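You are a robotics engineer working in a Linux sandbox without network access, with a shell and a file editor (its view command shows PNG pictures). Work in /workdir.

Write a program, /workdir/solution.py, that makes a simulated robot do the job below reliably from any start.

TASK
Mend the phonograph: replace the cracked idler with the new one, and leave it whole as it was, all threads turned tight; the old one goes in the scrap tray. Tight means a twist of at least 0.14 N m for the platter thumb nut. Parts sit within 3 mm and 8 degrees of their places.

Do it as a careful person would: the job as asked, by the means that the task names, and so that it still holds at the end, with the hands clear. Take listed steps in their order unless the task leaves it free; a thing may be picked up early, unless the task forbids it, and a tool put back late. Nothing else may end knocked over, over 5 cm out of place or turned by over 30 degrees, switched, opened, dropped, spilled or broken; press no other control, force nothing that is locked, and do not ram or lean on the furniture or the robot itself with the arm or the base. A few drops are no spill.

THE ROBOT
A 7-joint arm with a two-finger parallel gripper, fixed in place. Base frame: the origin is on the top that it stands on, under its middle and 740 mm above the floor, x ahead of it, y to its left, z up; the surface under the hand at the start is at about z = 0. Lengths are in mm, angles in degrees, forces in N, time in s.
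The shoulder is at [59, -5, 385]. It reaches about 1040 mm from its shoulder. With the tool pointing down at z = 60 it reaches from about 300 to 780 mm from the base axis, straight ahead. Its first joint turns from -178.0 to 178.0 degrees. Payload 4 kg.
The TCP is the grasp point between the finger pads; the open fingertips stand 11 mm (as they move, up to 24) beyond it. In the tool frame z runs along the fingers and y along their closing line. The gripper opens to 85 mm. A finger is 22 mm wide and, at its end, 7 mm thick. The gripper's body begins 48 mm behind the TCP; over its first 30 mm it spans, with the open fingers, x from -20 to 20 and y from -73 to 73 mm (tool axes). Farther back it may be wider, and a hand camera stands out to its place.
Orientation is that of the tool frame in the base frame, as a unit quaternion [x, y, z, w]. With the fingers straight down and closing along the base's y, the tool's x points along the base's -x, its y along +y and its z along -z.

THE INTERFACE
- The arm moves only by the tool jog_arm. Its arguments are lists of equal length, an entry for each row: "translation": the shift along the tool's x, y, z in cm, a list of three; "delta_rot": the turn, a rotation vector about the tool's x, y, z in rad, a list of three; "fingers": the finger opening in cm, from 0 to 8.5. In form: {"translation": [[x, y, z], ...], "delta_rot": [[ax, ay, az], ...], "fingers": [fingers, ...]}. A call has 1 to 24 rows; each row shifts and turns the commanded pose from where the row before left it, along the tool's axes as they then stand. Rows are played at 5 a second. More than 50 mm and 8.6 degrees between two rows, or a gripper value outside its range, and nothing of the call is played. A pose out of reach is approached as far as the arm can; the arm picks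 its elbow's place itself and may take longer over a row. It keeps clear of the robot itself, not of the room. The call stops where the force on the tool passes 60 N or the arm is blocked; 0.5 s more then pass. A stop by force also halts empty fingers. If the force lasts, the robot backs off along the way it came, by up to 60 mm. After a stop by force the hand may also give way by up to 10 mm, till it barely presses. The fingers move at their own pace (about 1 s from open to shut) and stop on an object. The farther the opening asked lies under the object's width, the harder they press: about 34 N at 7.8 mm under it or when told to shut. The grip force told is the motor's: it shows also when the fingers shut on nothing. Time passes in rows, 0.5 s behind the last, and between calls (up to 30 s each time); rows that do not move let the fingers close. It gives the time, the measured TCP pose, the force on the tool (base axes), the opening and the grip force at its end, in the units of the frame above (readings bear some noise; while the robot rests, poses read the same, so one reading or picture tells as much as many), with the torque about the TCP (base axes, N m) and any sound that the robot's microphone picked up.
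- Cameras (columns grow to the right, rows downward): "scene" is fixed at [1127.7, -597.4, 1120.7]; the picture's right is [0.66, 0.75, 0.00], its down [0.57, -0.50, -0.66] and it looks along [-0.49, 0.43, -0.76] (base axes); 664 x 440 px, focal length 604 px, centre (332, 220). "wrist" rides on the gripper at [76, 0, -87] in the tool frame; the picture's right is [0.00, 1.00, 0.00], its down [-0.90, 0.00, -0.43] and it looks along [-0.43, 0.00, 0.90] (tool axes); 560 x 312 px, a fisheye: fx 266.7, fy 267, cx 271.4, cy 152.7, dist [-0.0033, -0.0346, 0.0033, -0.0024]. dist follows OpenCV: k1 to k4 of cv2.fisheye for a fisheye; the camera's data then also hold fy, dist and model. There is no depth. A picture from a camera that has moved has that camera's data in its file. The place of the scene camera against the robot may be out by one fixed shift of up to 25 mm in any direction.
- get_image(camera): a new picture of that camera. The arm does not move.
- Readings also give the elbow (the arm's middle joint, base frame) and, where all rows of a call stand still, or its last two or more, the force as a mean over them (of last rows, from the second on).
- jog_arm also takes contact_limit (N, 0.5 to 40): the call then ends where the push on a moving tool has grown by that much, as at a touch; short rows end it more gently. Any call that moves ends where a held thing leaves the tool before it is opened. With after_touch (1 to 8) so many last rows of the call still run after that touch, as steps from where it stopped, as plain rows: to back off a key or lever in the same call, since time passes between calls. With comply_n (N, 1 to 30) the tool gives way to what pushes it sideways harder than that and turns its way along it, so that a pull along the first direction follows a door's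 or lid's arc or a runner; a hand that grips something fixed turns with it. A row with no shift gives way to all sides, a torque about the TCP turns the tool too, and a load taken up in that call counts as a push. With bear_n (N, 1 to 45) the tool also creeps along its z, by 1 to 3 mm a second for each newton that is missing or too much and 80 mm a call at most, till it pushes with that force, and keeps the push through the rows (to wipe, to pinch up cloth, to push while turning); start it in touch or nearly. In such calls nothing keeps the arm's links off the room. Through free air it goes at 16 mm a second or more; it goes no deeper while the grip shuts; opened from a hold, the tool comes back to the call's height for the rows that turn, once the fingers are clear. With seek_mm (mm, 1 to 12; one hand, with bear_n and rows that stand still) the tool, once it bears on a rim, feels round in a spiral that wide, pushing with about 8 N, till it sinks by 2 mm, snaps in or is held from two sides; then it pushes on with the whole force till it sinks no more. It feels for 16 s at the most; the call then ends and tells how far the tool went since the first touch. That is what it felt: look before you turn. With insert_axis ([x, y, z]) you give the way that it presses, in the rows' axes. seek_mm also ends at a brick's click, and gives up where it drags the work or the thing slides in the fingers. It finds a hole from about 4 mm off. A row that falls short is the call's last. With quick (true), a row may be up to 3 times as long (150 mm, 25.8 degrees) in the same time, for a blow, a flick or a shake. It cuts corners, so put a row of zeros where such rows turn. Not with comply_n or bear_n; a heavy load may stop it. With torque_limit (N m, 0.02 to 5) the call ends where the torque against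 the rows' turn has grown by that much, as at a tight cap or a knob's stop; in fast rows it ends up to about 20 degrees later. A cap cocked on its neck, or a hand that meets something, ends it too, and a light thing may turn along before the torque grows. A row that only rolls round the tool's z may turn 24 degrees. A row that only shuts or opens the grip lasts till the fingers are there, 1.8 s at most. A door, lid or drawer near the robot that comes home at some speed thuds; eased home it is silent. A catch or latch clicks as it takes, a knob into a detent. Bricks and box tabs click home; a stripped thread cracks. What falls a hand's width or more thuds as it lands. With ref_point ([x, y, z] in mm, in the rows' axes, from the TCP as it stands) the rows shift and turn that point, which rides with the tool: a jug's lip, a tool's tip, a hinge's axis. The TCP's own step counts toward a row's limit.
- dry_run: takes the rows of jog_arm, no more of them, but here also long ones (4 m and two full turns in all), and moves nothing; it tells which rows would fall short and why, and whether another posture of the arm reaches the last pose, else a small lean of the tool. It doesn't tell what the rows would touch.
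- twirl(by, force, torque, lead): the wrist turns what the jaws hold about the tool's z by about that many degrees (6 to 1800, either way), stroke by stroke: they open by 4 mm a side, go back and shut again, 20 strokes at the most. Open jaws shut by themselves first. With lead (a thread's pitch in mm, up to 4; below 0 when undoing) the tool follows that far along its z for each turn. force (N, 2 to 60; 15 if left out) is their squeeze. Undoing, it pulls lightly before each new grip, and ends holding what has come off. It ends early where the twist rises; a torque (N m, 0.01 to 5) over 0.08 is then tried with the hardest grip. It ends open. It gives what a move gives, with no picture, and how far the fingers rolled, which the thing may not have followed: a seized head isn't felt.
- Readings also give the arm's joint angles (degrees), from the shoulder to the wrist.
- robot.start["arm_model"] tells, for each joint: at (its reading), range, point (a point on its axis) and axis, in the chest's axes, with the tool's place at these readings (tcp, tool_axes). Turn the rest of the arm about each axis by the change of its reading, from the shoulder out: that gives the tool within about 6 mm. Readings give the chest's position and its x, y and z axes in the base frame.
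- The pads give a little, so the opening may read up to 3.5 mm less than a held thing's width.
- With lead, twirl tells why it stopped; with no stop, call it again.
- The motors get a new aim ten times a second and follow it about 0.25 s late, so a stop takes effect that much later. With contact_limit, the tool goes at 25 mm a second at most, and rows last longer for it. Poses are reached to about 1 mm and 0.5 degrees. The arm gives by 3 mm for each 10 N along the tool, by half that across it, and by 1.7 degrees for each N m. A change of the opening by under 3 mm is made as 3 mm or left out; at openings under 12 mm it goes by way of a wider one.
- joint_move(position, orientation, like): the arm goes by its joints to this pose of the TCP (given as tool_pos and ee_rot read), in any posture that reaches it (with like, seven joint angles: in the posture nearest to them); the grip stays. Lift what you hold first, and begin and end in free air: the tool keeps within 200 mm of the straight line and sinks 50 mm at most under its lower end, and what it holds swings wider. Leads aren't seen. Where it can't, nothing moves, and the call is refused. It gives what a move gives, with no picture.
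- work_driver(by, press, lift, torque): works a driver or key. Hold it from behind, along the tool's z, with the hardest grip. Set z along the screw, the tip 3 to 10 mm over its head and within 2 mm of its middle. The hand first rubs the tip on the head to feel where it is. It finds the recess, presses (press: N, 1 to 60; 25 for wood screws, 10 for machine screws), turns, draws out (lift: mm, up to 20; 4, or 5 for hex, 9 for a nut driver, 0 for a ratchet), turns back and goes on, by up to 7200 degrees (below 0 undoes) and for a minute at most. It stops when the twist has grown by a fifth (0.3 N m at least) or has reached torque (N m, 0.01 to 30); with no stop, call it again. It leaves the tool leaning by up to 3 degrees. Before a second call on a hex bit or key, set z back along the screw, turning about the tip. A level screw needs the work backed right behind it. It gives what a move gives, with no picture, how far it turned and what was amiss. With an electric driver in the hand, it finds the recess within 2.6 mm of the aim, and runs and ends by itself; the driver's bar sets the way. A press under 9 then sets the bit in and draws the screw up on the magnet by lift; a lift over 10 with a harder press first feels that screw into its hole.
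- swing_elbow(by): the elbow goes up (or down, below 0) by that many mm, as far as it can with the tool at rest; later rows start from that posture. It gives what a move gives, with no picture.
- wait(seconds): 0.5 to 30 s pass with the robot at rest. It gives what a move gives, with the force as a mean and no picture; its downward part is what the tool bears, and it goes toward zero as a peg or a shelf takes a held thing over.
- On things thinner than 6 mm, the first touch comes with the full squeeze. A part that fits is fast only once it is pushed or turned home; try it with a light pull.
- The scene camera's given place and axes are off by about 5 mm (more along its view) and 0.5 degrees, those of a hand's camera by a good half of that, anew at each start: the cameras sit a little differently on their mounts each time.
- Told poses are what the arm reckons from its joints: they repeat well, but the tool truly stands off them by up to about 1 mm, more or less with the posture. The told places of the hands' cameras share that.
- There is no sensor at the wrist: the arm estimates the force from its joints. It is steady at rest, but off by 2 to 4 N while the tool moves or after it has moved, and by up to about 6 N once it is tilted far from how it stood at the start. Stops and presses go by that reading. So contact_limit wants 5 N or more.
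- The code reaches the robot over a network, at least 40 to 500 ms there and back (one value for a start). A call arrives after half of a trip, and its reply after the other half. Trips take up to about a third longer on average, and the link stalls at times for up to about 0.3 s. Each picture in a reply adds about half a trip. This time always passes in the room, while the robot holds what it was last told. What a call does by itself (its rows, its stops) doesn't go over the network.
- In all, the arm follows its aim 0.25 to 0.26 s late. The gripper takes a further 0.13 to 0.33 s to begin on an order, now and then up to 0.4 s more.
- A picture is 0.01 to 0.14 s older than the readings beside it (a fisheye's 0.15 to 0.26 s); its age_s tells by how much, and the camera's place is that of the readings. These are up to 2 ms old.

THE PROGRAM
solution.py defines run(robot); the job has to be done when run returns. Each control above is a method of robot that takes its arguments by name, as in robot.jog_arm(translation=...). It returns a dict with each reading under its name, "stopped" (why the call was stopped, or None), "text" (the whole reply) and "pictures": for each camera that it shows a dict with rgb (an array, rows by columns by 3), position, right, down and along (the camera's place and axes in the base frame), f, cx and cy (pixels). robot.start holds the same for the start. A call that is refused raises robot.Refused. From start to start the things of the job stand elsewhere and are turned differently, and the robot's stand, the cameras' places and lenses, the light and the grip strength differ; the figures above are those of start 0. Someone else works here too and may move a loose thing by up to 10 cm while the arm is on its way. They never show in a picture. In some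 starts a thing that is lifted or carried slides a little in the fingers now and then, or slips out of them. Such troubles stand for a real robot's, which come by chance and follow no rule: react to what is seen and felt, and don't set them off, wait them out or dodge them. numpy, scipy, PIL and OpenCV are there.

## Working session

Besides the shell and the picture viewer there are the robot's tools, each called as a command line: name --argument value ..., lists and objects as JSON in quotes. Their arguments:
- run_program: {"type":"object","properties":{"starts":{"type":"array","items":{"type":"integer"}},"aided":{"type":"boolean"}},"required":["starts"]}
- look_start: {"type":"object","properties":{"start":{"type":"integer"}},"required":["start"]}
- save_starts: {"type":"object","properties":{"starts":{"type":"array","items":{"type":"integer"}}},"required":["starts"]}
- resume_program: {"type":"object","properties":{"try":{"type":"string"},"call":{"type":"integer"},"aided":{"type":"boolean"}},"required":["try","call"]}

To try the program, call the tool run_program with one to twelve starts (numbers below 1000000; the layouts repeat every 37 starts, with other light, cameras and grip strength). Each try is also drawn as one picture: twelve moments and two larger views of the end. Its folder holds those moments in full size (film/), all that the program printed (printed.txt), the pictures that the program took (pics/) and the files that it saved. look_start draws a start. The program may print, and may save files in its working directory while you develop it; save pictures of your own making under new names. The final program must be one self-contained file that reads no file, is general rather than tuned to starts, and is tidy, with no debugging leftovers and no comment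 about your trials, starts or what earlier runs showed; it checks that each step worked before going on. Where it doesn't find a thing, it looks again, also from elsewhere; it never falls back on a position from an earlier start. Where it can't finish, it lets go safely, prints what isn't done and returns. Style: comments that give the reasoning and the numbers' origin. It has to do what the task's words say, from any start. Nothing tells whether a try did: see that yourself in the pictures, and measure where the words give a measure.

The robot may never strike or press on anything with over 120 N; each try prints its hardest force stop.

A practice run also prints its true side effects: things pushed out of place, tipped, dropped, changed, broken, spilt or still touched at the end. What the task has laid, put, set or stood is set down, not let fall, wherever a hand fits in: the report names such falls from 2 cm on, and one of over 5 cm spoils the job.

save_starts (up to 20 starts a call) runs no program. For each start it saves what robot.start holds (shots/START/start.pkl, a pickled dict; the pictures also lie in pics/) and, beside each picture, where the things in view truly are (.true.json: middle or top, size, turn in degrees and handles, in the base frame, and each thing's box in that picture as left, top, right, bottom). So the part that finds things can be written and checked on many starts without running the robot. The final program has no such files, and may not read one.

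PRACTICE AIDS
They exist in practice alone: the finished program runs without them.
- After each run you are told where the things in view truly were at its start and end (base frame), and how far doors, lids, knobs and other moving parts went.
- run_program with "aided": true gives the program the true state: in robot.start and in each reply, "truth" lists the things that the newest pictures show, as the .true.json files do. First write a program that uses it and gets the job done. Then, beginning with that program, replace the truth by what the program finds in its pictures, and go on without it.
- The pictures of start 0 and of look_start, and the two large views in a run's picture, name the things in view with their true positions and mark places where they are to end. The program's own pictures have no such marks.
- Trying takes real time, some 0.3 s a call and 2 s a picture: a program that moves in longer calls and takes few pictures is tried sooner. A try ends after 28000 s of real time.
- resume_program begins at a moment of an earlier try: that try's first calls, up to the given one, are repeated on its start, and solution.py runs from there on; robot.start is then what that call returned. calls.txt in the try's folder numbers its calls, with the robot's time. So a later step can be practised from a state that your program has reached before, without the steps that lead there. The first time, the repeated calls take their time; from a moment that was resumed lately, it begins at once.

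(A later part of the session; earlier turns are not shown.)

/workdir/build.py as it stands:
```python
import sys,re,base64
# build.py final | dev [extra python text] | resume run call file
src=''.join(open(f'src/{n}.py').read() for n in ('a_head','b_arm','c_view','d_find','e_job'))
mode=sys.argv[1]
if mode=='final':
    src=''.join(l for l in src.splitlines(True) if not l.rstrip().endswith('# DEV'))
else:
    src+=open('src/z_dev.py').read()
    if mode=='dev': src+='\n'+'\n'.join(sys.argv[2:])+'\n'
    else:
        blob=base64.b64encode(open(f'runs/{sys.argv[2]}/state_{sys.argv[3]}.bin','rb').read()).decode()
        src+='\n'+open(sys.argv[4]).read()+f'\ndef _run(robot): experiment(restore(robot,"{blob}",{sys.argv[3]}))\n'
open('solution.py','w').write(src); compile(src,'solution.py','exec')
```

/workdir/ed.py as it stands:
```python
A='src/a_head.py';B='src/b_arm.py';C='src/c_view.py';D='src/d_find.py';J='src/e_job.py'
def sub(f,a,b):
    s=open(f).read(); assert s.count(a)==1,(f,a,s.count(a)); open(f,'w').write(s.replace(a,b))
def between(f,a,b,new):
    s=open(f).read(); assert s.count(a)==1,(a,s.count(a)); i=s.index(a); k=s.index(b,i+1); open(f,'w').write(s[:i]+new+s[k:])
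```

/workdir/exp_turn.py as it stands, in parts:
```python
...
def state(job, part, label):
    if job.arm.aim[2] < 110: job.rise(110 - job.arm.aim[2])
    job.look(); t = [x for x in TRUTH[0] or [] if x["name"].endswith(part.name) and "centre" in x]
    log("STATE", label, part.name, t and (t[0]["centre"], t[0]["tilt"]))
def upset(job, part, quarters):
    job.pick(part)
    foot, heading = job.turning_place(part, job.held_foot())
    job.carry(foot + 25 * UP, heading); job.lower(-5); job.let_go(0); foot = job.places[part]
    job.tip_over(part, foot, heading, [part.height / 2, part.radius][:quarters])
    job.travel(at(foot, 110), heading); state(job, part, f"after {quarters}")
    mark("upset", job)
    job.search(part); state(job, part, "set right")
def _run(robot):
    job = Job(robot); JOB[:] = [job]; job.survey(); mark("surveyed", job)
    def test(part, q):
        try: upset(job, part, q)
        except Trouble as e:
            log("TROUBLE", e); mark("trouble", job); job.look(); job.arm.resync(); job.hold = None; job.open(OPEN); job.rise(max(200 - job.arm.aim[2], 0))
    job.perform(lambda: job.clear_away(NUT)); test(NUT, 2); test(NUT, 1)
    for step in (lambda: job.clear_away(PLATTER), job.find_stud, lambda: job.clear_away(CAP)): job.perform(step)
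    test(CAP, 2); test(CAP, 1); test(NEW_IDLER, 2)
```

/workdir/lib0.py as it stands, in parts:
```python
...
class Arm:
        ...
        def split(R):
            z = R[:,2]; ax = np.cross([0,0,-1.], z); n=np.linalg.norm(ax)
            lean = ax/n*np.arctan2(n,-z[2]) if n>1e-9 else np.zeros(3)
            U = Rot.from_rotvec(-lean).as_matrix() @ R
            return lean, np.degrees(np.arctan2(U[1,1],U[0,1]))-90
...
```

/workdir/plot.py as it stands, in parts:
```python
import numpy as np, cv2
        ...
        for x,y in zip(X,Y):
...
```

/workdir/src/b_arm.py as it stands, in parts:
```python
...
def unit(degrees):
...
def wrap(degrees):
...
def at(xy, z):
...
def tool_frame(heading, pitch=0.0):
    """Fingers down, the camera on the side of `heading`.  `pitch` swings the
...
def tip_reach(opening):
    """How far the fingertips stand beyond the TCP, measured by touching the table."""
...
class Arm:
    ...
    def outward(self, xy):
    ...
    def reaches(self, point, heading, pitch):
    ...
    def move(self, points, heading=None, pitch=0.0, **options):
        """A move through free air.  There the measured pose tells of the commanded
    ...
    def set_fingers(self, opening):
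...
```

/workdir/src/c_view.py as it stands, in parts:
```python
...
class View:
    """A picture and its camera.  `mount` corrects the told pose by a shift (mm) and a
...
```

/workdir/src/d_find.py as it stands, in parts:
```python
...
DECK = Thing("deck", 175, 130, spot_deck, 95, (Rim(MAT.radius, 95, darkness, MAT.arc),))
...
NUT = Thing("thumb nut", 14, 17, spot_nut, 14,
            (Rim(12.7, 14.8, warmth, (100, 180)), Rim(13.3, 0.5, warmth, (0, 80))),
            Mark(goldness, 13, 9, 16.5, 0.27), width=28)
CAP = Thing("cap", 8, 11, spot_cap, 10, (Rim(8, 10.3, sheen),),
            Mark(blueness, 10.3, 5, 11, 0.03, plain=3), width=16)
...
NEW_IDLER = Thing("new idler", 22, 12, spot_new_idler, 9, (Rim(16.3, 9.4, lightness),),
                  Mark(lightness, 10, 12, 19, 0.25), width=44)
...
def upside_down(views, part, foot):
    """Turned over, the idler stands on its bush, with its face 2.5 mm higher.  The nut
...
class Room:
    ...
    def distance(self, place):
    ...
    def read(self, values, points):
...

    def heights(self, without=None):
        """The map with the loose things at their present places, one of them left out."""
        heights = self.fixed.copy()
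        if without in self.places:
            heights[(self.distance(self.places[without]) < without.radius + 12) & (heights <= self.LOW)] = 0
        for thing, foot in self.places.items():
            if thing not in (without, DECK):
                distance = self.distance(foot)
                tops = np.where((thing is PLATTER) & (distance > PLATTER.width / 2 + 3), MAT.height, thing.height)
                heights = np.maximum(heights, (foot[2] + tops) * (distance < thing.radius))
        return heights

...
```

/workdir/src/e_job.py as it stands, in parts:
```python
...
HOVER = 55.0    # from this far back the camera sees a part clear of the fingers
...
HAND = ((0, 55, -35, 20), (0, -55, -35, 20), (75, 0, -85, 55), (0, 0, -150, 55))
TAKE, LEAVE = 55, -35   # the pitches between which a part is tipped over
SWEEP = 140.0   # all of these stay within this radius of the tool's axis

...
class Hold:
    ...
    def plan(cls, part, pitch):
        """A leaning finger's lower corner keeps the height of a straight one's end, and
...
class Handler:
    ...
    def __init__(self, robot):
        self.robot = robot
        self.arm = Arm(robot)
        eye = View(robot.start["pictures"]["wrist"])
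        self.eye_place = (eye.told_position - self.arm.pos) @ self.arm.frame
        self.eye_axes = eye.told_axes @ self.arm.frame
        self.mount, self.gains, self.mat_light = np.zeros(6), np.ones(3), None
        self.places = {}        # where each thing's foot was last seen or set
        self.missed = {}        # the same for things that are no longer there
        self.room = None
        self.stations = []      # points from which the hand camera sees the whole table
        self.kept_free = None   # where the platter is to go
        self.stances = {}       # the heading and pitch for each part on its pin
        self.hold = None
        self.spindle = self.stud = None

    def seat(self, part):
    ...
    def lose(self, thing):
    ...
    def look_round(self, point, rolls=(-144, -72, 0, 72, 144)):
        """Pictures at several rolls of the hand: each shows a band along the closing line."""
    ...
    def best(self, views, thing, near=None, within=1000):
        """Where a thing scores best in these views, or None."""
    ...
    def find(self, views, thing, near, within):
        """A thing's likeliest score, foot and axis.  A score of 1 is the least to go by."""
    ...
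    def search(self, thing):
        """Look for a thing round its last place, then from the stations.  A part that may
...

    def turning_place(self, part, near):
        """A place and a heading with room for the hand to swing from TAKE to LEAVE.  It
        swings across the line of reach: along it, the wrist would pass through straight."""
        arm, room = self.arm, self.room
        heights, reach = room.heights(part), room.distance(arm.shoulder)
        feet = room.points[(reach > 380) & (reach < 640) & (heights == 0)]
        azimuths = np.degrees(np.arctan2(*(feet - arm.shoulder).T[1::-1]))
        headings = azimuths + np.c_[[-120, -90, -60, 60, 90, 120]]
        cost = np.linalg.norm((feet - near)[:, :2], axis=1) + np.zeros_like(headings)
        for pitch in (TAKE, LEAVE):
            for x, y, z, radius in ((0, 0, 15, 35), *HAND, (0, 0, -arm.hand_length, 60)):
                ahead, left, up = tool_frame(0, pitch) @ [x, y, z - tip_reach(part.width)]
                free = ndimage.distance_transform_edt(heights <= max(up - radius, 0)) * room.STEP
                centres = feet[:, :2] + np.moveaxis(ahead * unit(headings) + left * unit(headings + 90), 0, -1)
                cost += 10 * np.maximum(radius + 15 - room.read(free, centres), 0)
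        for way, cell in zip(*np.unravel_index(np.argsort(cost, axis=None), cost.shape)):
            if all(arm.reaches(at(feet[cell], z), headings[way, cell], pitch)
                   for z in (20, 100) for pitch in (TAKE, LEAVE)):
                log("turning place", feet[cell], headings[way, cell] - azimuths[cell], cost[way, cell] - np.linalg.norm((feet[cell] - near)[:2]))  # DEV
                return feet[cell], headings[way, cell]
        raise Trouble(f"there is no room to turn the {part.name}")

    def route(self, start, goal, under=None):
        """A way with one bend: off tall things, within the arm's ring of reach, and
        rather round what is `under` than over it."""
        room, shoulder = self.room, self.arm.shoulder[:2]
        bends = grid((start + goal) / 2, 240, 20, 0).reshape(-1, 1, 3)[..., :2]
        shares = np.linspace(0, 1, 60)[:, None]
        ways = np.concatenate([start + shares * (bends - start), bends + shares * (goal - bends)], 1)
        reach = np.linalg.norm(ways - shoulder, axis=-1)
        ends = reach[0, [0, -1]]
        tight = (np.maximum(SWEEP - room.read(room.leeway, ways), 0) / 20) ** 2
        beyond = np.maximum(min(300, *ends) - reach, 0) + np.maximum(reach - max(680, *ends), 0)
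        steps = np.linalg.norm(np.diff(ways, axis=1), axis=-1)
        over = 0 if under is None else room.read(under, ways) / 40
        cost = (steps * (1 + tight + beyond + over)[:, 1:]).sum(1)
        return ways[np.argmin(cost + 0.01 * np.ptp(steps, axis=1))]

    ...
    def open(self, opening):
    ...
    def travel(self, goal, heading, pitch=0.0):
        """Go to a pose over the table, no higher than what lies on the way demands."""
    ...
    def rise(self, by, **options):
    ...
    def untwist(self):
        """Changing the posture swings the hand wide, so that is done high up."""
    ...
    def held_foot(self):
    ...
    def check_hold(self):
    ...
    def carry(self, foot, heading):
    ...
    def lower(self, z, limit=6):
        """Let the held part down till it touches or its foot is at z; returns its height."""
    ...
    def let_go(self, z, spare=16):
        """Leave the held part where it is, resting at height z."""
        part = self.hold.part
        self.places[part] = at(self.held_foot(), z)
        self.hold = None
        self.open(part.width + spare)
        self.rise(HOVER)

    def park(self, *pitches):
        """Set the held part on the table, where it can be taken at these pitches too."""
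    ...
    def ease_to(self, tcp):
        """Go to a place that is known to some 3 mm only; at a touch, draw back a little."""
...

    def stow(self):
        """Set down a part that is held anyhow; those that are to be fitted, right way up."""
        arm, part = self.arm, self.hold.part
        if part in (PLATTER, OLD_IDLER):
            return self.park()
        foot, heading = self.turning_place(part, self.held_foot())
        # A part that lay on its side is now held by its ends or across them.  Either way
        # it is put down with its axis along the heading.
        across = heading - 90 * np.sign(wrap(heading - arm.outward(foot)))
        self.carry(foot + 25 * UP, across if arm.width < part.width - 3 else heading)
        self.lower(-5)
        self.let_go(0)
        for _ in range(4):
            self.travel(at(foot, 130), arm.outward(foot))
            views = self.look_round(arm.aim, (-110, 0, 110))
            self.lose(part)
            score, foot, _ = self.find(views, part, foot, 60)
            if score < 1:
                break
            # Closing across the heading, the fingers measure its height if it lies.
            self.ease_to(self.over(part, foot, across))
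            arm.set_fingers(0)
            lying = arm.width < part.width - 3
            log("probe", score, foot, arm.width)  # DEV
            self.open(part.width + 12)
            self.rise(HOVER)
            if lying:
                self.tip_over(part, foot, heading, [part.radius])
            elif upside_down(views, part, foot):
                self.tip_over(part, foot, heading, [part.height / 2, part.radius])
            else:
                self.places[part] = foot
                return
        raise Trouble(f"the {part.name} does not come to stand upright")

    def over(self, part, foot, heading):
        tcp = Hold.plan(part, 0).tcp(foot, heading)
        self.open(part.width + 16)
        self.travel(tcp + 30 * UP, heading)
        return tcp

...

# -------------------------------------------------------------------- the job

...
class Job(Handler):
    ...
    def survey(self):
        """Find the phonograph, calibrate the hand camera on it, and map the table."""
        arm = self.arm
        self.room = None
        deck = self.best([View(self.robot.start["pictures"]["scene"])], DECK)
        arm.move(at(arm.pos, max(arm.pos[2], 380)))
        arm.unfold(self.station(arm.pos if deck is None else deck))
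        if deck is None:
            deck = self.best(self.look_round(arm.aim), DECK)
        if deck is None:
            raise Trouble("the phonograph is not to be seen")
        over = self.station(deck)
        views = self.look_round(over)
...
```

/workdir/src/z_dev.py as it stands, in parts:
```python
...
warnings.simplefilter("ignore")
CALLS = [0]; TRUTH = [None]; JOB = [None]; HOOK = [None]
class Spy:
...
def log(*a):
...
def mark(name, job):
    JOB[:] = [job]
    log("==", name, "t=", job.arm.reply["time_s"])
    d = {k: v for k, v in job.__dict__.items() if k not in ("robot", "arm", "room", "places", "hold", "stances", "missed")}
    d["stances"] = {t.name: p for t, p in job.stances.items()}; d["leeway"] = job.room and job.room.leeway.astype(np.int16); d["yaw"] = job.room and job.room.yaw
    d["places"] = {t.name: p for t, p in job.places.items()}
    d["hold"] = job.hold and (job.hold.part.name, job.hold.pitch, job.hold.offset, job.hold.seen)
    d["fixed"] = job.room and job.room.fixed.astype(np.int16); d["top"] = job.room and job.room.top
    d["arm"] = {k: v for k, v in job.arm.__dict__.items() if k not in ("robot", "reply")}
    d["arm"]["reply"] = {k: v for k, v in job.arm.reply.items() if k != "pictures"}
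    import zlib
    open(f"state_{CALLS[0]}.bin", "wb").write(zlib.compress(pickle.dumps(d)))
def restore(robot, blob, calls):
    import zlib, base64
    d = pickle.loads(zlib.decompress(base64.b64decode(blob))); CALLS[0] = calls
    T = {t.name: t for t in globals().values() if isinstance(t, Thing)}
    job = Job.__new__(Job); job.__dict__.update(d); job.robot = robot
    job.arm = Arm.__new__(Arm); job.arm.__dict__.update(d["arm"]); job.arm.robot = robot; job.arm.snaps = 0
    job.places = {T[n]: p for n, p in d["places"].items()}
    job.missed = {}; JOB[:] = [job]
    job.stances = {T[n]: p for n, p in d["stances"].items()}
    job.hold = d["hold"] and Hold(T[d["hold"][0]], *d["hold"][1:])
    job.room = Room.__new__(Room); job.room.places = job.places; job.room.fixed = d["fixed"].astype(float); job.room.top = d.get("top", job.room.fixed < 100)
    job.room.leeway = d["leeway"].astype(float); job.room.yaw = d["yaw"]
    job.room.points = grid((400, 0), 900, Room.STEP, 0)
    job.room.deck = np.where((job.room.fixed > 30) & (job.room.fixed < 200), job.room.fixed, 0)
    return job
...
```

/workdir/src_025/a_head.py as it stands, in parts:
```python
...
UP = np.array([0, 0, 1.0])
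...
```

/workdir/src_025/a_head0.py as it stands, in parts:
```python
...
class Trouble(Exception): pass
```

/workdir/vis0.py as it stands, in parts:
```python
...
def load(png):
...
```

View /workdir/v/t.png

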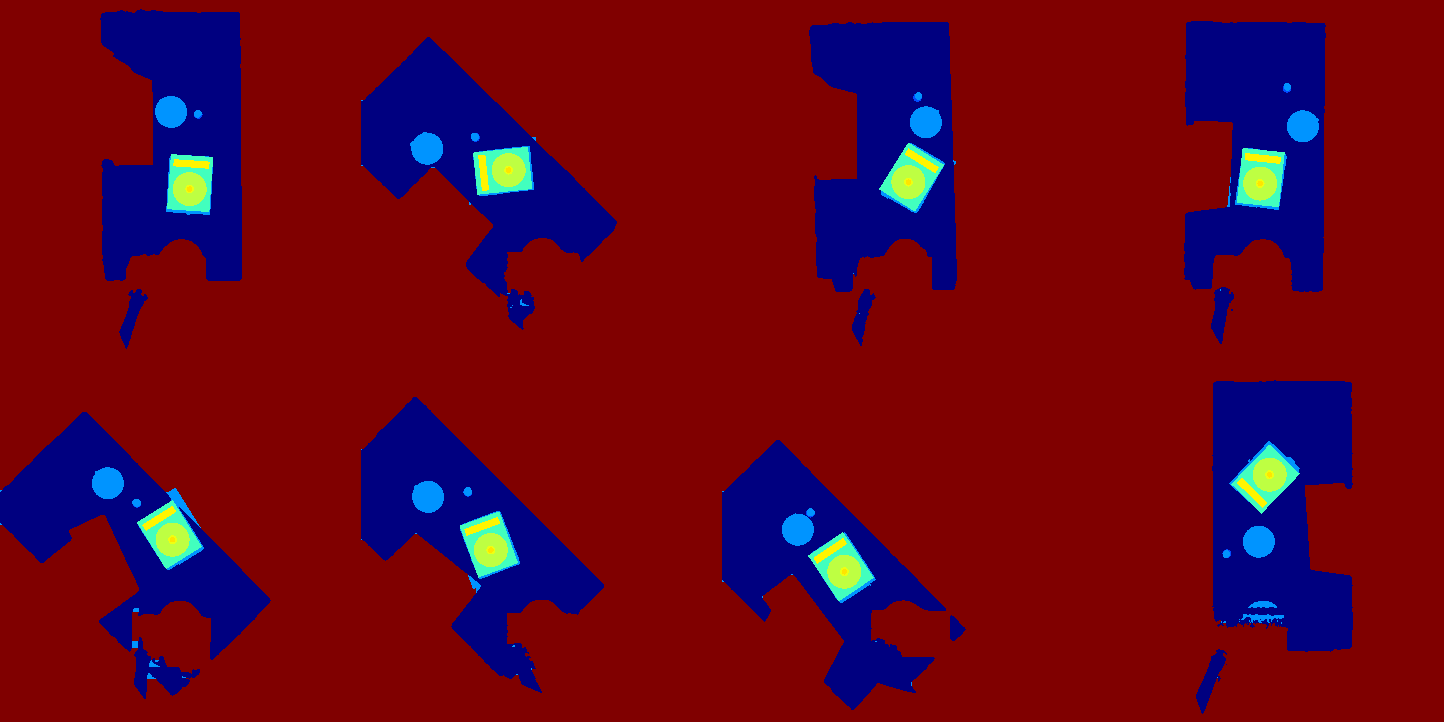

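```bash
cd /workdir; cat > tmp2.py <<'EOF'
from ed import *
sub(J,"        self.mount, self.gains, self.mat_light = np.zeros(6), np.ones(3), None\n","        self.scene = View(robot.start[\"pictures\"][\"scene\"])\n        self.mount, self.gains, self.mat_light = np.zeros(6), np.ones(3), None\n")
sub(J,"""self.best([View(self.robot.start["pictures"]["scene"])], DECK)""","self.best([self.scene], DECK)")
sub(D,"    def heights(self, without=None):",'''    def open_side(self, eye):
        """The air beside the table from where a camera overlooks it: no wall stands there."""
        return ~np.any([self.read(self.leeway > 20, self.points + share * (eye - self.points))
                        for share in np.linspace(0, 1, 50)], axis=0)

    def heights(self, without=None):''')
between(J,"    def turning_place(self, part, near):","    def route(",'''    def turning_place(self, part, near):
        """A place and a heading with room for the hand to swing from TAKE to LEAVE.  It
        swings across the line of reach: along it, the wrist would pass through straight."""
        arm, room = self.arm, self.room
        heights, reach = room.heights(part), room.distance(arm.shoulder)
        feet = room.points[(reach > 420) & (reach < 680) & (heights == 0) & (room.leeway > 50)]
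        heights[room.open_side(self.scene.position)] = 0
        azimuths = np.degrees(np.arctan2(*(feet - arm.shoulder).T[1::-1]))
        headings = azimuths + np.c_[[-120, -105, -90, -75, 75, 90, 105, 120]]
        gaps = np.full(headings.shape, 30.0)
        for pitch in (TAKE, LEAVE):
            for x, y, z, radius in ((0, 0, 15, 35), *HAND, (0, 0, -230, 55), (0, 0, -arm.hand_length, 70)):
                ahead, left, up = tool_frame(0, pitch) @ [x, y, z - tip_reach(part.width)]
                free = ndimage.distance_transform_edt(heights <= max(up - radius, 0)) * room.STEP
                centres = feet[:, :2] + np.moveaxis(ahead * unit(headings) + left * unit(headings + 90), 0, -1)
                gaps = np.minimum(gaps, room.read(free, centres) - radius)
        cost = np.linalg.norm((feet - near)[:, :2], axis=1) - 30 * gaps
        for way, cell in zip(*np.unravel_index(np.argsort(cost, axis=None), cost.shape)):
            if gaps[way, cell] >= 0 and all(arm.reaches(at(feet[cell], z), headings[way, cell], pitch)
                                            for z in (20, 100) for pitch in (TAKE, LEAVE)):
                log("turning place", feet[cell], headings[way, cell] - azimuths[cell], gaps[way, cell])  # DEV
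                return feet[cell], headings[way, cell]
        raise Trouble(f"there is no room to turn the {part.name}")

''')
sub('src/z_dev.py','"stances", "missed")}','"stances", "missed", "scene")}\n    d["scene_eye"] = job.scene.position')
sub('src/z_dev.py',"    job.missed = {};","    job.scene = type('S', (), dict(position=d.get('scene_eye', SCENE[0])))\n    job.missed = {};")
sub('src/z_dev.py',"CALLS = [0];","SCENE = [None]; CALLS = [0];")
EOF
python tmp2.py; cat > tp1.py <<'EOF'
import oj
from oj import *
seen=set()
for r in sorted(glob.glob('runs/029*'))+sorted(glob.glob('runs/027*'))+sorted(glob.glob('runs/025*')):
    r=r[5:]; n=int(r.split('start')[1])%37
    if n in seen: continue
    L=open(f'runs/{r}/log.txt').read(); m=re.search(r'(\d+) == (scrap the|bare)',L)
    if not m: continue
    seen.add(n); oj.SCENE[0]=np.array(pickle.load(open(f'shots/{n}/start.pkl','rb'))['pictures']['scene']['position'])
    job=restore(R,base64.b64encode(open(f'runs/{r}/state_{m[1]}.bin','rb').read()),0); out=[]
    oj.log=lambda *a: out.append('%d/%d/%d'%(np.linalg.norm((a[1]-job.arm.shoulder)[:2]),a[2],a[3]))
    for part in (NUT,CAP,NEW_IDLER):
        try: job.turning_place(part,job.seat(part))
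        except Trouble: out.append('NONE')
    print(n,*out,flush=True)
EOF
python tp1.py | paste - -
```

```text
0 566/-104/30 567/-105/30 568/-105/30	1 640/-90/30 636/-90/30 640/-90/30
2 NONE NONE NONE	3 422/-120/30 422/-120/30 422/-120/30
4 578/-105/12 573/-105/12 613/-90/30	6 569/-105/30 642/-90/30 642/-90/30
7 NONE NONE NONE	8 648/-90/30 646/-90/30 649/-90/30
9 582/-105/30 649/-90/21 649/-90/30	10 438/75/20 438/75/20 433/75/25
11 534/-120/30 534/-120/30 534/-120/30	13 587/75/10 587/75/10 615/75/30
17 NONE NONE NONE	20 NONE NONE NONE
21 647/-90/5 647/-90/5 643/-75/5	24 585/-105/10 533/-120/17 585/-105/14
26 NONE NONE NONE	28 582/-105/1 587/-90/1 599/-90/16
30 599/-90/0 599/-90/0 631/-90/30	33 648/-90/29 635/-90/9 635/-90/11
16 621/-90/30 608/-90/18 613/-90/20	18 NONE NONE NONE
22 646/-90/24 646/-90/24 533/-120/24	36 559/-104/10 550/-105/11 501/-120/10
```

```bash
cd /workdir; cat > tp2.py <<'EOF'
import oj
from oj import *
def best(job,part,take,leave,rolls,lo,hi):
    arm,room=job.arm,job.room
    heights,reach=room.heights(part),room.distance(arm.shoulder)
    feet=room.points[(reach>lo)&(reach<hi)&(heights==0)&(room.leeway>40)][::2]
    heights[room.open_side(job.scene.position)]=0
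    az=np.degrees(np.arctan2(*(feet-arm.shoulder).T[1::-1])); hs=az+np.c_[rolls]; gaps=np.full(hs.shape,30.0)
    for pitch in (take,leave):
        for x,y,z,radius in ((0,0,15,30),*HAND,(0,0,-230,55),(0,0,-arm.hand_length,65)):
            ahead,left,up=tool_frame(0,pitch)@[x,y,z-24]
            free=ndimage.distance_transform_edt(heights<=max(up-radius,0))*room.STEP
            c=feet[:,:2]+np.moveaxis(ahead*unit(hs)+left*unit(hs+90),0,-1)
            gaps=np.minimum(gaps,room.read(free,c)-radius)
        for zz in (0,50):
            span=np.hypot(np.linalg.norm(c-arm.shoulder[:2],axis=-1),up+zz-arm.shoulder[2]); gaps[(span<arm.spans[0])|(span>arm.spans[1])]=-99
    w,c=np.unravel_index(gaps.argmax(),gaps.shape)
    return '%d/%d/%d'%(np.linalg.norm((feet[c]-arm.shoulder)[:2]),rolls[w],gaps[w,c]),heights,feet[c]
ims=[]
for r in ('029_start39','029_start44','027_start17','027_start20','027_start26','025_start18','027_start28','027_start30','027_start21','027_start13'):
    n=int(r.split('start')[1])%37
    L=open(f'runs/{r}/log.txt').read(); m=re.search(r'(\d+) == (scrap the|bare)',L)
    oj.SCENE[0]=np.array(pickle.load(open(f'shots/{n}/start.pkl','rb'))['pictures']['scene']['position'])
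    job=restore(R,base64.b64encode(open(f'runs/{r}/state_{m[1]}.bin','rb').read()),0)
    R1=[-120,-105,-90,-75,75,90,105,120]; R2=list(range(-165,166,15))
    res=[best(job,CAP,*a) for a in ((55,-35,R1,420,700),(55,-25,R1,420,700),(55,-35,R1,300,700),(55,-35,R2,300,800),(70,-20,R2,420,800),(45,-20,R1,420,750))]
    print(n,[x[0] for x in res],np.round(job.arm.spans))
    H=res[0][1]; im=cv2.applyColorMap((np.sqrt(H/300)*255).astype(np.uint8),cv2.COLORMAP_JET)
    cell=lambda p:(int((p[1]+900)/5),int((p[0]+500)/5))
    for q in (420,680): cv2.circle(im,cell(job.arm.shoulder),q//5,(255,255,255))
    ims.append(im[70:300,60:310][::-1,::-1])
mont(ims,5,'v/t.png')
EOF
python tp2.py
```

```text
2 ['549/-105/-4', '650/75/5', '549/-105/-4', '497/-30/9', '569/-30/10', '670/75/20'] [254. 722.]
7 ['482/-120/-5', '482/-120/-5', '304/-120/0', '320/45/20', '456/60/-5', '528/-120/11'] [254. 722.]
17 ['427/-120/-15', '655/75/-15', '303/120/30', '313/-45/30', '423/30/-20', '489/-120/8'] [254. 722.]
20 ['617/-90/-2', '667/-75/-1', '617/-90/-2', '305/45/25', '651/75/-8', '679/-75/5'] [254. 722.]
26 ['638/-90/-10', '630/-90/-5', '302/-120/30', '302/-120/30', '674/75/-5', '424/-120/23'] [254. 722.]
18 ['483/-120/-36', '487/-120/-22', '301/-75/-15', '320/45/-8', '470/30/-15', '584/-105/-4'] [254. 722.]
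28 ['587/-90/1', '587/-90/1', '587/-90/1', '587/-90/1', '573/90/-4', '573/-105/5'] [254. 722.]
30 ['596/-90/0', '596/-90/0', '301/-120/26', '318/45/30', '420/15/6', '607/-105/6'] [254. 722.]
21 ['638/-90/-5', '659/75/12', '301/-120/27', '301/-120/27', '668/75/19', '679/-75/25'] [254. 722.]
13 ['589/75/10', '592/75/10', '589/75/10', '489/45/21', '508/60/10', '523/-120/30'] [254. 722.]
```

View /workdir/v/t.png

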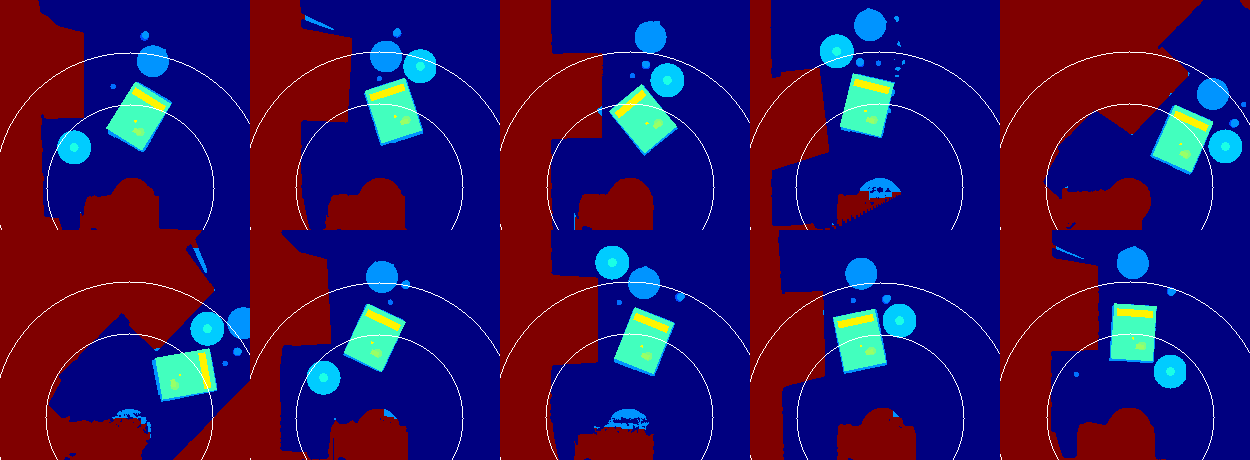

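```bash
cd /workdir; cat > tmp2.py <<'EOF'
from ed import *
sub(J,"TAKE, LEAVE = 55, -35   # the pitches between which a part is tipped over\n","""# The pitches between which a part is tipped over.  The nut and the cap topple from 59
# degrees on, the idler from 77.
SWINGS = {NUT: (45, -23), CAP: (45, -23), NEW_IDLER: (55, -33)}
""")
between(J,"    def turning_place(self, part, near):","    def route(",'''    def turning_place(self, part, near):
        """The place and heading with the most room to tip a part over, and the least gap
        round the hand there.  It swings across the line of reach: along it, the wrist
        would pass through straight."""
        arm, room = self.arm, self.room
        heights, reach = room.heights(part), room.distance(arm.shoulder)
        free = ndimage.distance_transform_edt(heights == 0) * room.STEP
        usable = (reach > 340) & (reach < 700) & (free > part.radius + 25)
        feet = room.points[usable]
        heights[room.open_side(self.scene.position)] = 0
        azimuths = np.degrees(np.arctan2(*(feet - arm.shoulder).T[1::-1]))
        headings = azimuths + np.c_[[-120, -105, -90, -75, 75, 90, 105, 120]]
        gaps = np.full(headings.shape, 30.0)
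        for pitch in SWINGS[part]:
            for x, y, z, radius in (*HAND, (0, 0, -230, 50), (0, 0, -arm.hand_length, 60)):
                ahead, left, up = tool_frame(0, pitch) @ [x, y, z - tip_reach(part.width)]
                free = ndimage.distance_transform_edt(heights <= max(up - radius, 0)) * room.STEP
                centres = feet[:, :2] + np.moveaxis(ahead * unit(headings) + left * unit(headings + 90), 0, -1)
                gaps = np.minimum(gaps, room.read(free, centres) - radius)
        cost = room.distance(near)[usable] - 30 * gaps + 4 * np.maximum(430 - reach[usable], 0)
        for way, cell in zip(*np.unravel_index(np.argsort(cost + 1000 * (gaps < 0), axis=None), cost.shape)):
            if all(arm.reaches(at(feet[cell], z), headings[way, cell], pitch)
                   for z in (20, 100) for pitch in SWINGS[part]):
                log("turning place", feet[cell], headings[way, cell] - azimuths[cell], gaps[way, cell])  # DEV
                return feet[cell], headings[way, cell], gaps[way, cell]
        raise Trouble(f"there is no room for the {part.name}")

''')
between(J,"    def stow(self):","# -------------------------------------------------------------------- the job",'''    def stow(self):
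        """Set down a part that is held anyhow; one that is to be fitted, right way up."""
        arm, part = self.arm, self.hold.part
        if part not in SWINGS:
            return self.park()
        foot, heading, gap = self.turning_place(part, self.held_foot())
        # A part that lay on its side is now held by its ends or across them.  Either way
        # it is put down with its axis along the heading.
        across = heading - 90 * np.sign(wrap(heading - arm.outward(foot)))
        self.carry(foot + 25 * UP, across if arm.width < part.width - 3 else heading)
        self.lower(-5)
        self.let_go(0)
        self.lose(part)
        for _ in range(4):
            self.untwist()
            self.travel(at(foot, 130), arm.outward(foot))
            views = self.look_round(arm.aim, (-110, 0, 110))
            score, seen, _ = self.find(views, part, foot, 60)
            foot = seen if score >= 1 else foot
            # Closing across the heading, the fingers measure its height if it lies.
            self.open(part.width + 16)
            tcp = Hold.plan(part, 0).tcp(foot, across)
            self.travel(tcp + 45 * UP, across)
            self.ease_to(tcp)
            arm.set_fingers(0)
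            width = arm.width
            log("probe", score, foot, arm.width)  # DEV
            self.open(part.width + 12)
            self.rise(HOVER)
            lying = width < part.width - 3
            if not lying and not upside_down(views, part, foot):
                self.places[part] = foot
                return
            if width < 6 or gap < -5:
                break
            foot = self.tip_over(part, foot, heading, lying)
        raise Trouble(f"the {part.name} does not come to stand upright")

    def tip_over(self, part, foot, heading, lying):
        """Turn a part by a quarter; returns its new place.  The fingers' lower corners take
        it and swing it past its point of balance, and it falls the rest."""
        arm, (take, leave) = self.arm, SWINGS[part]
        first, last, tip = tool_frame(heading, take), tool_frame(heading, leave), tip_reach(part.width)
        middle = foot + (part.radius if lying else part.height / 2) * UP
        start = foot + 1.5 * UP - first @ [-11, 0, tip]
        end = at(foot - last @ first.T @ (middle - start), 1.5 - last[2] @ [11, 0, tip])
        arm.move(start + 60 * UP, heading, take)
        arm.move(start + 5 * UP)
        self.ease_to(start)
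        arm.set_fingers(0)
        log("tip over", arm.pos - start, arm.width, arm.reply["joint angles"])  # DEV
        self.hold = Hold(part, take, first.T @ (foot - start))
        self.check_hold()
        self.rise(part.radius)
        arm.move(end + part.radius * UP, heading, leave)
        self.ease_to(end)
        log("tipped", arm.pos - end, arm.width, arm.reply["joint angles"])  # DEV
        self.hold = None
        self.open(part.width + 12)
        self.rise(HOVER)
        return foot


''')
sub(J,"            foot = self.tip_over(part, foot, heading, lying)","            self.tip_over(part, foot, heading, lying)")
sub(J,"Turn a part by a quarter; returns its new place.  The fingers' lower corners take\n        it and swing it past its point of balance, and it falls the rest.","Turn a part by a quarter: the fingers' lower corners take it and swing it past\n        its point of balance, and it falls the rest.")
sub(J,"        self.rise(HOVER)\n        return foot\n","        self.rise(HOVER)\n")
sub(J,"        for _ in range(4):\n            self.untwist()","        for _ in range(6):\n            self.untwist()")
sub('exp_turn.py',"foot, heading = job.turning","foot, heading, gap = job.turning")
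sub('exp_turn.py',"    job.tip_over(part, foot, heading, [part.height / 2, part.radius][:quarters])\n","    job.open(part.width + 12)\n    for q in range(quarters):\n        job.tip_over(part, foot, heading, q); job.untwist(); job.travel(at(foot, 90), heading); state(job, part, f'quarter {q}')\n")
sub('exp_turn.py',"""    job.travel(at(foot, 110), heading); state(job, part, f"after {quarters}")\n""","")
sub('exp_turn.py',"; test(NUT, 1)",""); sub('exp_turn.py',"; test(CAP, 1)","; test(CAP, 2)")
EOF
python tmp2.py; python tp1.py | paste - -;  python build.py dev "$(cat exp_turn.py)"
```

```text
0 530/75/30 438/-120/30 569/-105/30	1 637/-90/30 628/-90/30 636/-90/30
2 665/75/16 584/-105/30 549/-105/-1	3 441/-120/30 437/-120/30 430/-120/30
4 566/-105/30 563/-105/30 569/-90/30	6 587/-90/30 543/-120/30 638/-75/30
7 496/-120/5 524/-120/22 478/-120/-8	8 645/-90/30 642/-90/30 648/-90/30
9 579/-105/30 579/-105/30 611/-75/30	10 483/75/30 436/75/30 440/75/25
11 540/-120/30 509/-90/30 534/-120/30	13 536/-120/30 523/-120/30 615/75/30
17 492/-120/10 486/-119/11 454/-105/-15	20 671/-75/2 672/-75/30 644/-90/-40
21 366/-120/29 646/-75/30 648/-75/10	24 534/-120/30 518/-120/30 512/-120/14
26 418/-120/27 423/-119/29 365/-120/2	28 362/75/30 613/-105/30 605/-90/19
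30 354/-120/30 364/-119/29 626/-90/30	33 652/-90/30 652/-90/30 637/-90/13
16 627/-90/30 623/-90/30 638/-75/30	18 571/-104/-5 578/-105/-4 352/90/-30
22 547/-120/30 519/-119/30 531/-120/27	36 539/-90/26 542/-90/30 552/-104/21
```

```bash
cd /workdir && ls && cat exp_turn.py && wc -l src/*.py && cat lg.sh && cat build.py
```

```text
build.py
cal1.py
col2.py
col3.py
dev.py
dk1.py
dk2.py
drops.py
ed.py
ex1.py
exp.py
exp_fall.py
exp_turn.py
eye10.py
fd.py
ff1.py
ff2.py
ff3.py
ff4.py
ff5.py
fl.py
ih1.py
ih2.py
ih3.py
ih4.py
ih5.py
lg.sh
lib0.py
mm.py
mont.py
od1.py
od2.py
od3.py
od4.py
off.py
oj.py
pics
pj.py
plan.py
plot.py
rim1.py
rm1.py
runs
shots
solution.py
src
src_022
src_025
start0
t1.py
t10.py
t2.py
t3.py
t4.py
t5.py
t6.py
t7.py
t8.py
t9.py
tab.py
tmp1.py
tmp2.py
tp1.py
tp2.py
tr.py
truthfind.py
v
vis0.py
zoom.py
# dev only: turns parts over on purpose, then lets the search set them right
def state(job, part, label):
    if job.arm.aim[2] < 110: job.rise(110 - job.arm.aim[2])
    job.look(); t = [x for x in TRUTH[0] or [] if x["name"].endswith(part.name) and "centre" in x]
    log("STATE", label, part.name, t and (t[0]["centre"], t[0]["tilt"]))
def upset(job, part, quarters):
    job.pick(part)
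    foot, heading, gap = job.turning_place(part, job.held_foot())
    job.carry(foot + 25 * UP, heading); job.lower(-5); job.let_go(0); foot = job.places[part]
    job.open(part.width + 12)
    for q in range(quarters):
        job.tip_over(part, foot, heading, q); job.untwist(); job.travel(at(foot, 90), heading); state(job, part, f'quarter {q}')
    mark("upset", job)
    job.search(part); state(job, part, "set right")
def _run(robot):
    job = Job(robot); JOB[:] = [job]; job.survey(); mark("surveyed", job)
    def test(part, q):
        try: upset(job, part, q)
        except Trouble as e:
            log("TROUBLE", e); mark("trouble", job); job.look(); job.arm.resync(); job.hold = None; job.open(OPEN); job.rise(max(200 - job.arm.aim[2], 0))
    job.perform(lambda: job.clear_away(NUT)); test(NUT, 2)
    for step in (lambda: job.clear_away(PLATTER), job.find_stud, lambda: job.clear_away(CAP)): job.perform(step)
    test(CAP, 2); test(CAP, 2); test(NEW_IDLER, 2)
   20 src/a_head.py
    6 src/a_head0.py
  162 src/b_arm.py
  204 src/c_view.py
  293 src/d_find.py
  961 src/e_job.py
   64 src/z_dev.py
 1710 total
#!/bin/bash
# lg.sh run [from] [to]
grep -v truth runs/$1/log.txt | sed 's/stopped in row \([0-9]*\): \(.\{0,40\}\).*/STOP\1 \2/' | awk -v a=${2:-0} -v b=${3:-9999} '($1+0)>=a && ($1+0)<=b' | cut -c1-${W:-170}
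import sys,re,base64
# build.py final | dev [extra python text] | resume run call file
src=''.join(open(f'src/{n}.py').read() for n in ('a_head','b_arm','c_view','d_find','e_job'))
mode=sys.argv[1]
if mode=='final':
    src=''.join(l for l in src.splitlines(True) if not l.rstrip().endswith('# DEV'))
else:
    src+=open('src/z_dev.py').read()
    if mode=='dev': src+='\n'+'\n'.join(sys.argv[2:])+'\n'
    else:
        blob=base64.b64encode(open(f'runs/{sys.argv[2]}/state_{sys.argv[3]}.bin','rb').read()).decode()
        src+='\n'+open(sys.argv[4]).read()+f'\ndef _run(robot): experiment(restore(robot,"{blob}",{sys.argv[3]}))\n'
open('solution.py','w').write(src); compile(src,'solution.py','exec')
```

```bash
cd /workdir && cat src/a_head.py src/b_arm.py
```

```text
"""Replace the cracked idler of a phonograph."""

from dataclasses import dataclass

import cv2
import numpy as np
from scipy import ndimage, optimize
from scipy.spatial.transform import Rotation as Rot

OPEN = 85.0
UP = np.array([0, 0, 1.0])


class Trouble(Exception):
    """A step that did not work."""


class OutOfReach(Trouble):
    """No stance of the arm gets at a part."""


# ------------------------------------------------------------------- the arm

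def unit(degrees):
    return np.array([np.cos(np.radians(degrees)), np.sin(np.radians(degrees))])


def bearing(v):
    return float(np.degrees(np.arctan2(v[1], v[0])))


def wrap(degrees):
    return (degrees + 180) % 360 - 180


def at(xy, z):
    return np.array([xy[0], xy[1], z], float)


def tool_frame(heading, pitch=0.0):
    """Fingers down, the camera on the side of `heading`.  `pitch` swings the
    fingertips to that side about the closing line, which stays level: a part
    taken at some pitch stays upright at any heading while the pitch is kept."""
    return Rot.from_euler("ZYX", [heading, -pitch, 180], degrees=True).as_matrix()


def split_frame(frame):
    """A tool frame as a heading and a lean (a level rotation vector)."""
    axis = np.cross([0, 0, -1.0], frame[:, 2])
    size = np.linalg.norm(axis)
    lean = axis * (np.arctan2(size, -frame[2, 2]) / max(size, 1e-9))
    return bearing(Rot.from_rotvec(-lean).apply(frame[:, 0])), lean


def tip_reach(opening):
    """How far the fingertips stand beyond the TCP, measured by touching the table."""
    return float(np.interp(opening, [0, 16, 28, 44, 60, 85], [24.2, 24.4, 23.7, 21.9, 18.9, 11]))


class Arm:
    """Moves in the base frame.  Rows add to the commanded pose, not to the measured
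    one (which scatters round it by 0.3 mm), so the commanded pose is kept here."""

    def __init__(self, robot):
        self.robot = robot
        self.reply = robot.start
        self.fingers = OPEN
        self.snaps = 0      # how many the microphone has heard
        model = robot.start["arm_model"]
        joints = np.array(model["point"])
        self.shoulder = at(joints[0], joints[1][2]) + robot.start["chest position"]
        self.hand_length = np.linalg.norm(joints[5] - model["tcp"])
        upper, fore = np.linalg.norm(joints[3] - joints[1]), np.linalg.norm(joints[5] - joints[3])
        # Shoulder-to-wrist spans with the elbow 22 degrees from straight and 2 from folded.
        bends = np.radians([model["range"][3][1] - 2, 22])
        self.spans = np.sqrt(upper ** 2 + fore ** 2 + 2 * upper * fore * np.cos(bends))
        self.resync()

    pos = property(lambda self: np.array(self.reply["tool_pos"], float))
    frame = property(lambda self: Rot.from_quat(self.reply["ee_rot"]).as_matrix())
    force = property(lambda self: np.array(self.reply["wrist_force"], float))
    twist = property(lambda self: self.reply["moment"][2])
    width = property(lambda self: self.reply["grip_width"])

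    def resync(self):
        self.aim, self.aim_frame = self.pos, self.frame

    def outward(self, xy):
        return bearing(xy[:2] - self.shoulder[:2])

    def wrist_roll(self):
        """The heading counted from outward, on the same turn as the last joint."""
        last_joint = self.reply["joint angles"][6]
        return last_joint + wrap(split_frame(self.aim_frame)[0] - self.outward(self.aim) - last_joint)

    def reaches(self, point, heading, pitch):
        wrist = point - self.hand_length * tool_frame(heading, pitch)[:, 2]
        return self.spans[0] <= np.linalg.norm(wrist - self.shoulder) <= self.spans[1]

    def twisted(self):
        """The plain posture has the elbow up, and joints 3 and 5 within 85 degrees at any
        roll of the hand.  The arm may start in another one, or get there through the
        straight wrist that it has close to its base; it then runs into joint limits."""
        joints = self.reply["joint angles"]
        return max(abs(joints[2]), abs(joints[4])) > 95

    def unfold(self, point):
        """Go by the joints to a point high over the table, into the plain posture.  The
        robot does not find that for every pose, so several rolls are tried."""
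        azimuth = self.outward(point)
        for roll in (-90, 0, 90, -45, 45):
            try:
                self.reply = self.robot.joint_move(
                    position=point.tolist(), like=[azimuth, 25, 0, 95, 0, 60, roll],
                    orientation=Rot.from_matrix(tool_frame(azimuth + roll)).as_quat().tolist())
            except self.robot.Refused:
                continue
            self.resync()
            if not self.twisted() and not self.reply["stopped"]:
                return
        raise Trouble("the arm does not get into its plain posture")

    def follow(self, points, heading=None, pitch=0.0, step=40.0, rest=0, **options):
        """Go along a polyline while turning evenly to heading and pitch (no heading:
        keep the frame).  Returns False where the robot cut the move short."""
        points = np.vstack([self.aim, points])
        along = np.r_[0, np.cumsum(np.linalg.norm(np.diff(points, axis=0), axis=1))]
        first, lean = split_frame(self.aim_frame)
        turn, swing = 0.0, np.zeros(3)
        if heading is not None:
            # The last joint has +-175 degrees about "camera outward": turn the way
            # that keeps it in there, which is not always the shorter one.
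            azimuth = self.outward(points[-1])
            turn = wrap(heading - azimuth) - self.wrist_roll() + wrap(azimuth - self.outward(points[0]))
            swing = split_frame(tool_frame(heading, pitch))[1] - lean
        # A row may turn 8.6 degrees at most.
        angle = abs(turn) + np.degrees(np.linalg.norm(swing))
        count = int(max(1, np.ceil(along[-1] / step), np.ceil(angle / 8)))
        shares = np.r_[np.linspace(0, 1, count + 1), np.ones(rest)]
        path = np.array([np.interp(shares * along[-1], along, c) for c in points.T]).T
        frames = [Rot.from_rotvec(lean + s * swing).as_matrix() @ tool_frame(first + s * turn)
                  for s in shares]
        for begin in range(0, len(shares) - 1, 24):
            rows = range(begin, min(begin + 24, len(shares) - 1))
            self.reply = self.robot.jog_arm(
                translation=[(frames[i].T @ (path[i + 1] - path[i]) / 10).tolist() for i in rows],
                delta_rot=[Rot.from_matrix(frames[i].T @ frames[i + 1]).as_rotvec().tolist()
                           for i in rows],
                fingers=[self.fingers / 10] * len(rows), **options)
            self.snaps += "heard: snap" in self.reply["text"]
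            if self.reply["stopped"] or "out of reach" in self.reply["text"]:
                self.resync()
                return False
        self.aim, self.aim_frame = path[-1], frames[-1]
        return True

    def move(self, points, heading=None, pitch=0.0, **options):
        """A move through free air.  There the measured pose tells of the commanded
        one, so part of the gap is booked against the command: this wears off the
        error that each resync brings in."""
        if not self.follow(points, heading, pitch, **options):
            raise Trouble(f"a move fell short: {self.reply['stopped'] or 'out of reach'}")
        self.aim = self.aim + 0.4 * (self.pos - self.aim)
        gap = Rot.from_matrix(self.frame @ self.aim_frame.T).as_rotvec()
        self.aim_frame = Rot.from_rotvec(0.4 * gap).as_matrix() @ self.aim_frame

    def set_fingers(self, opening):
        self.fingers = opening
        self.follow(self.aim, rest=1)

    def roll_to(self, roll, step=20.0):
        """Turn the upright hand on the spot; such rows may be longer than others."""
        turn = np.radians(self.wrist_roll() - roll)
        count = int(abs(turn) / np.radians(step)) + 1
        for rows in np.array_split(range(count), count // 25 + 1):
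            self.reply = self.robot.jog_arm(
                translation=[[0, 0, 0]] * len(rows), delta_rot=[[0, 0, turn / count]] * len(rows),
                fingers=[self.fingers / 10] * len(rows))
            if self.reply["stopped"]:
                self.resync()
                raise Trouble(f"a turn fell short: {self.reply['stopped']}")
        self.aim_frame = self.aim_frame @ Rot.from_euler("z", turn).as_matrix()
```

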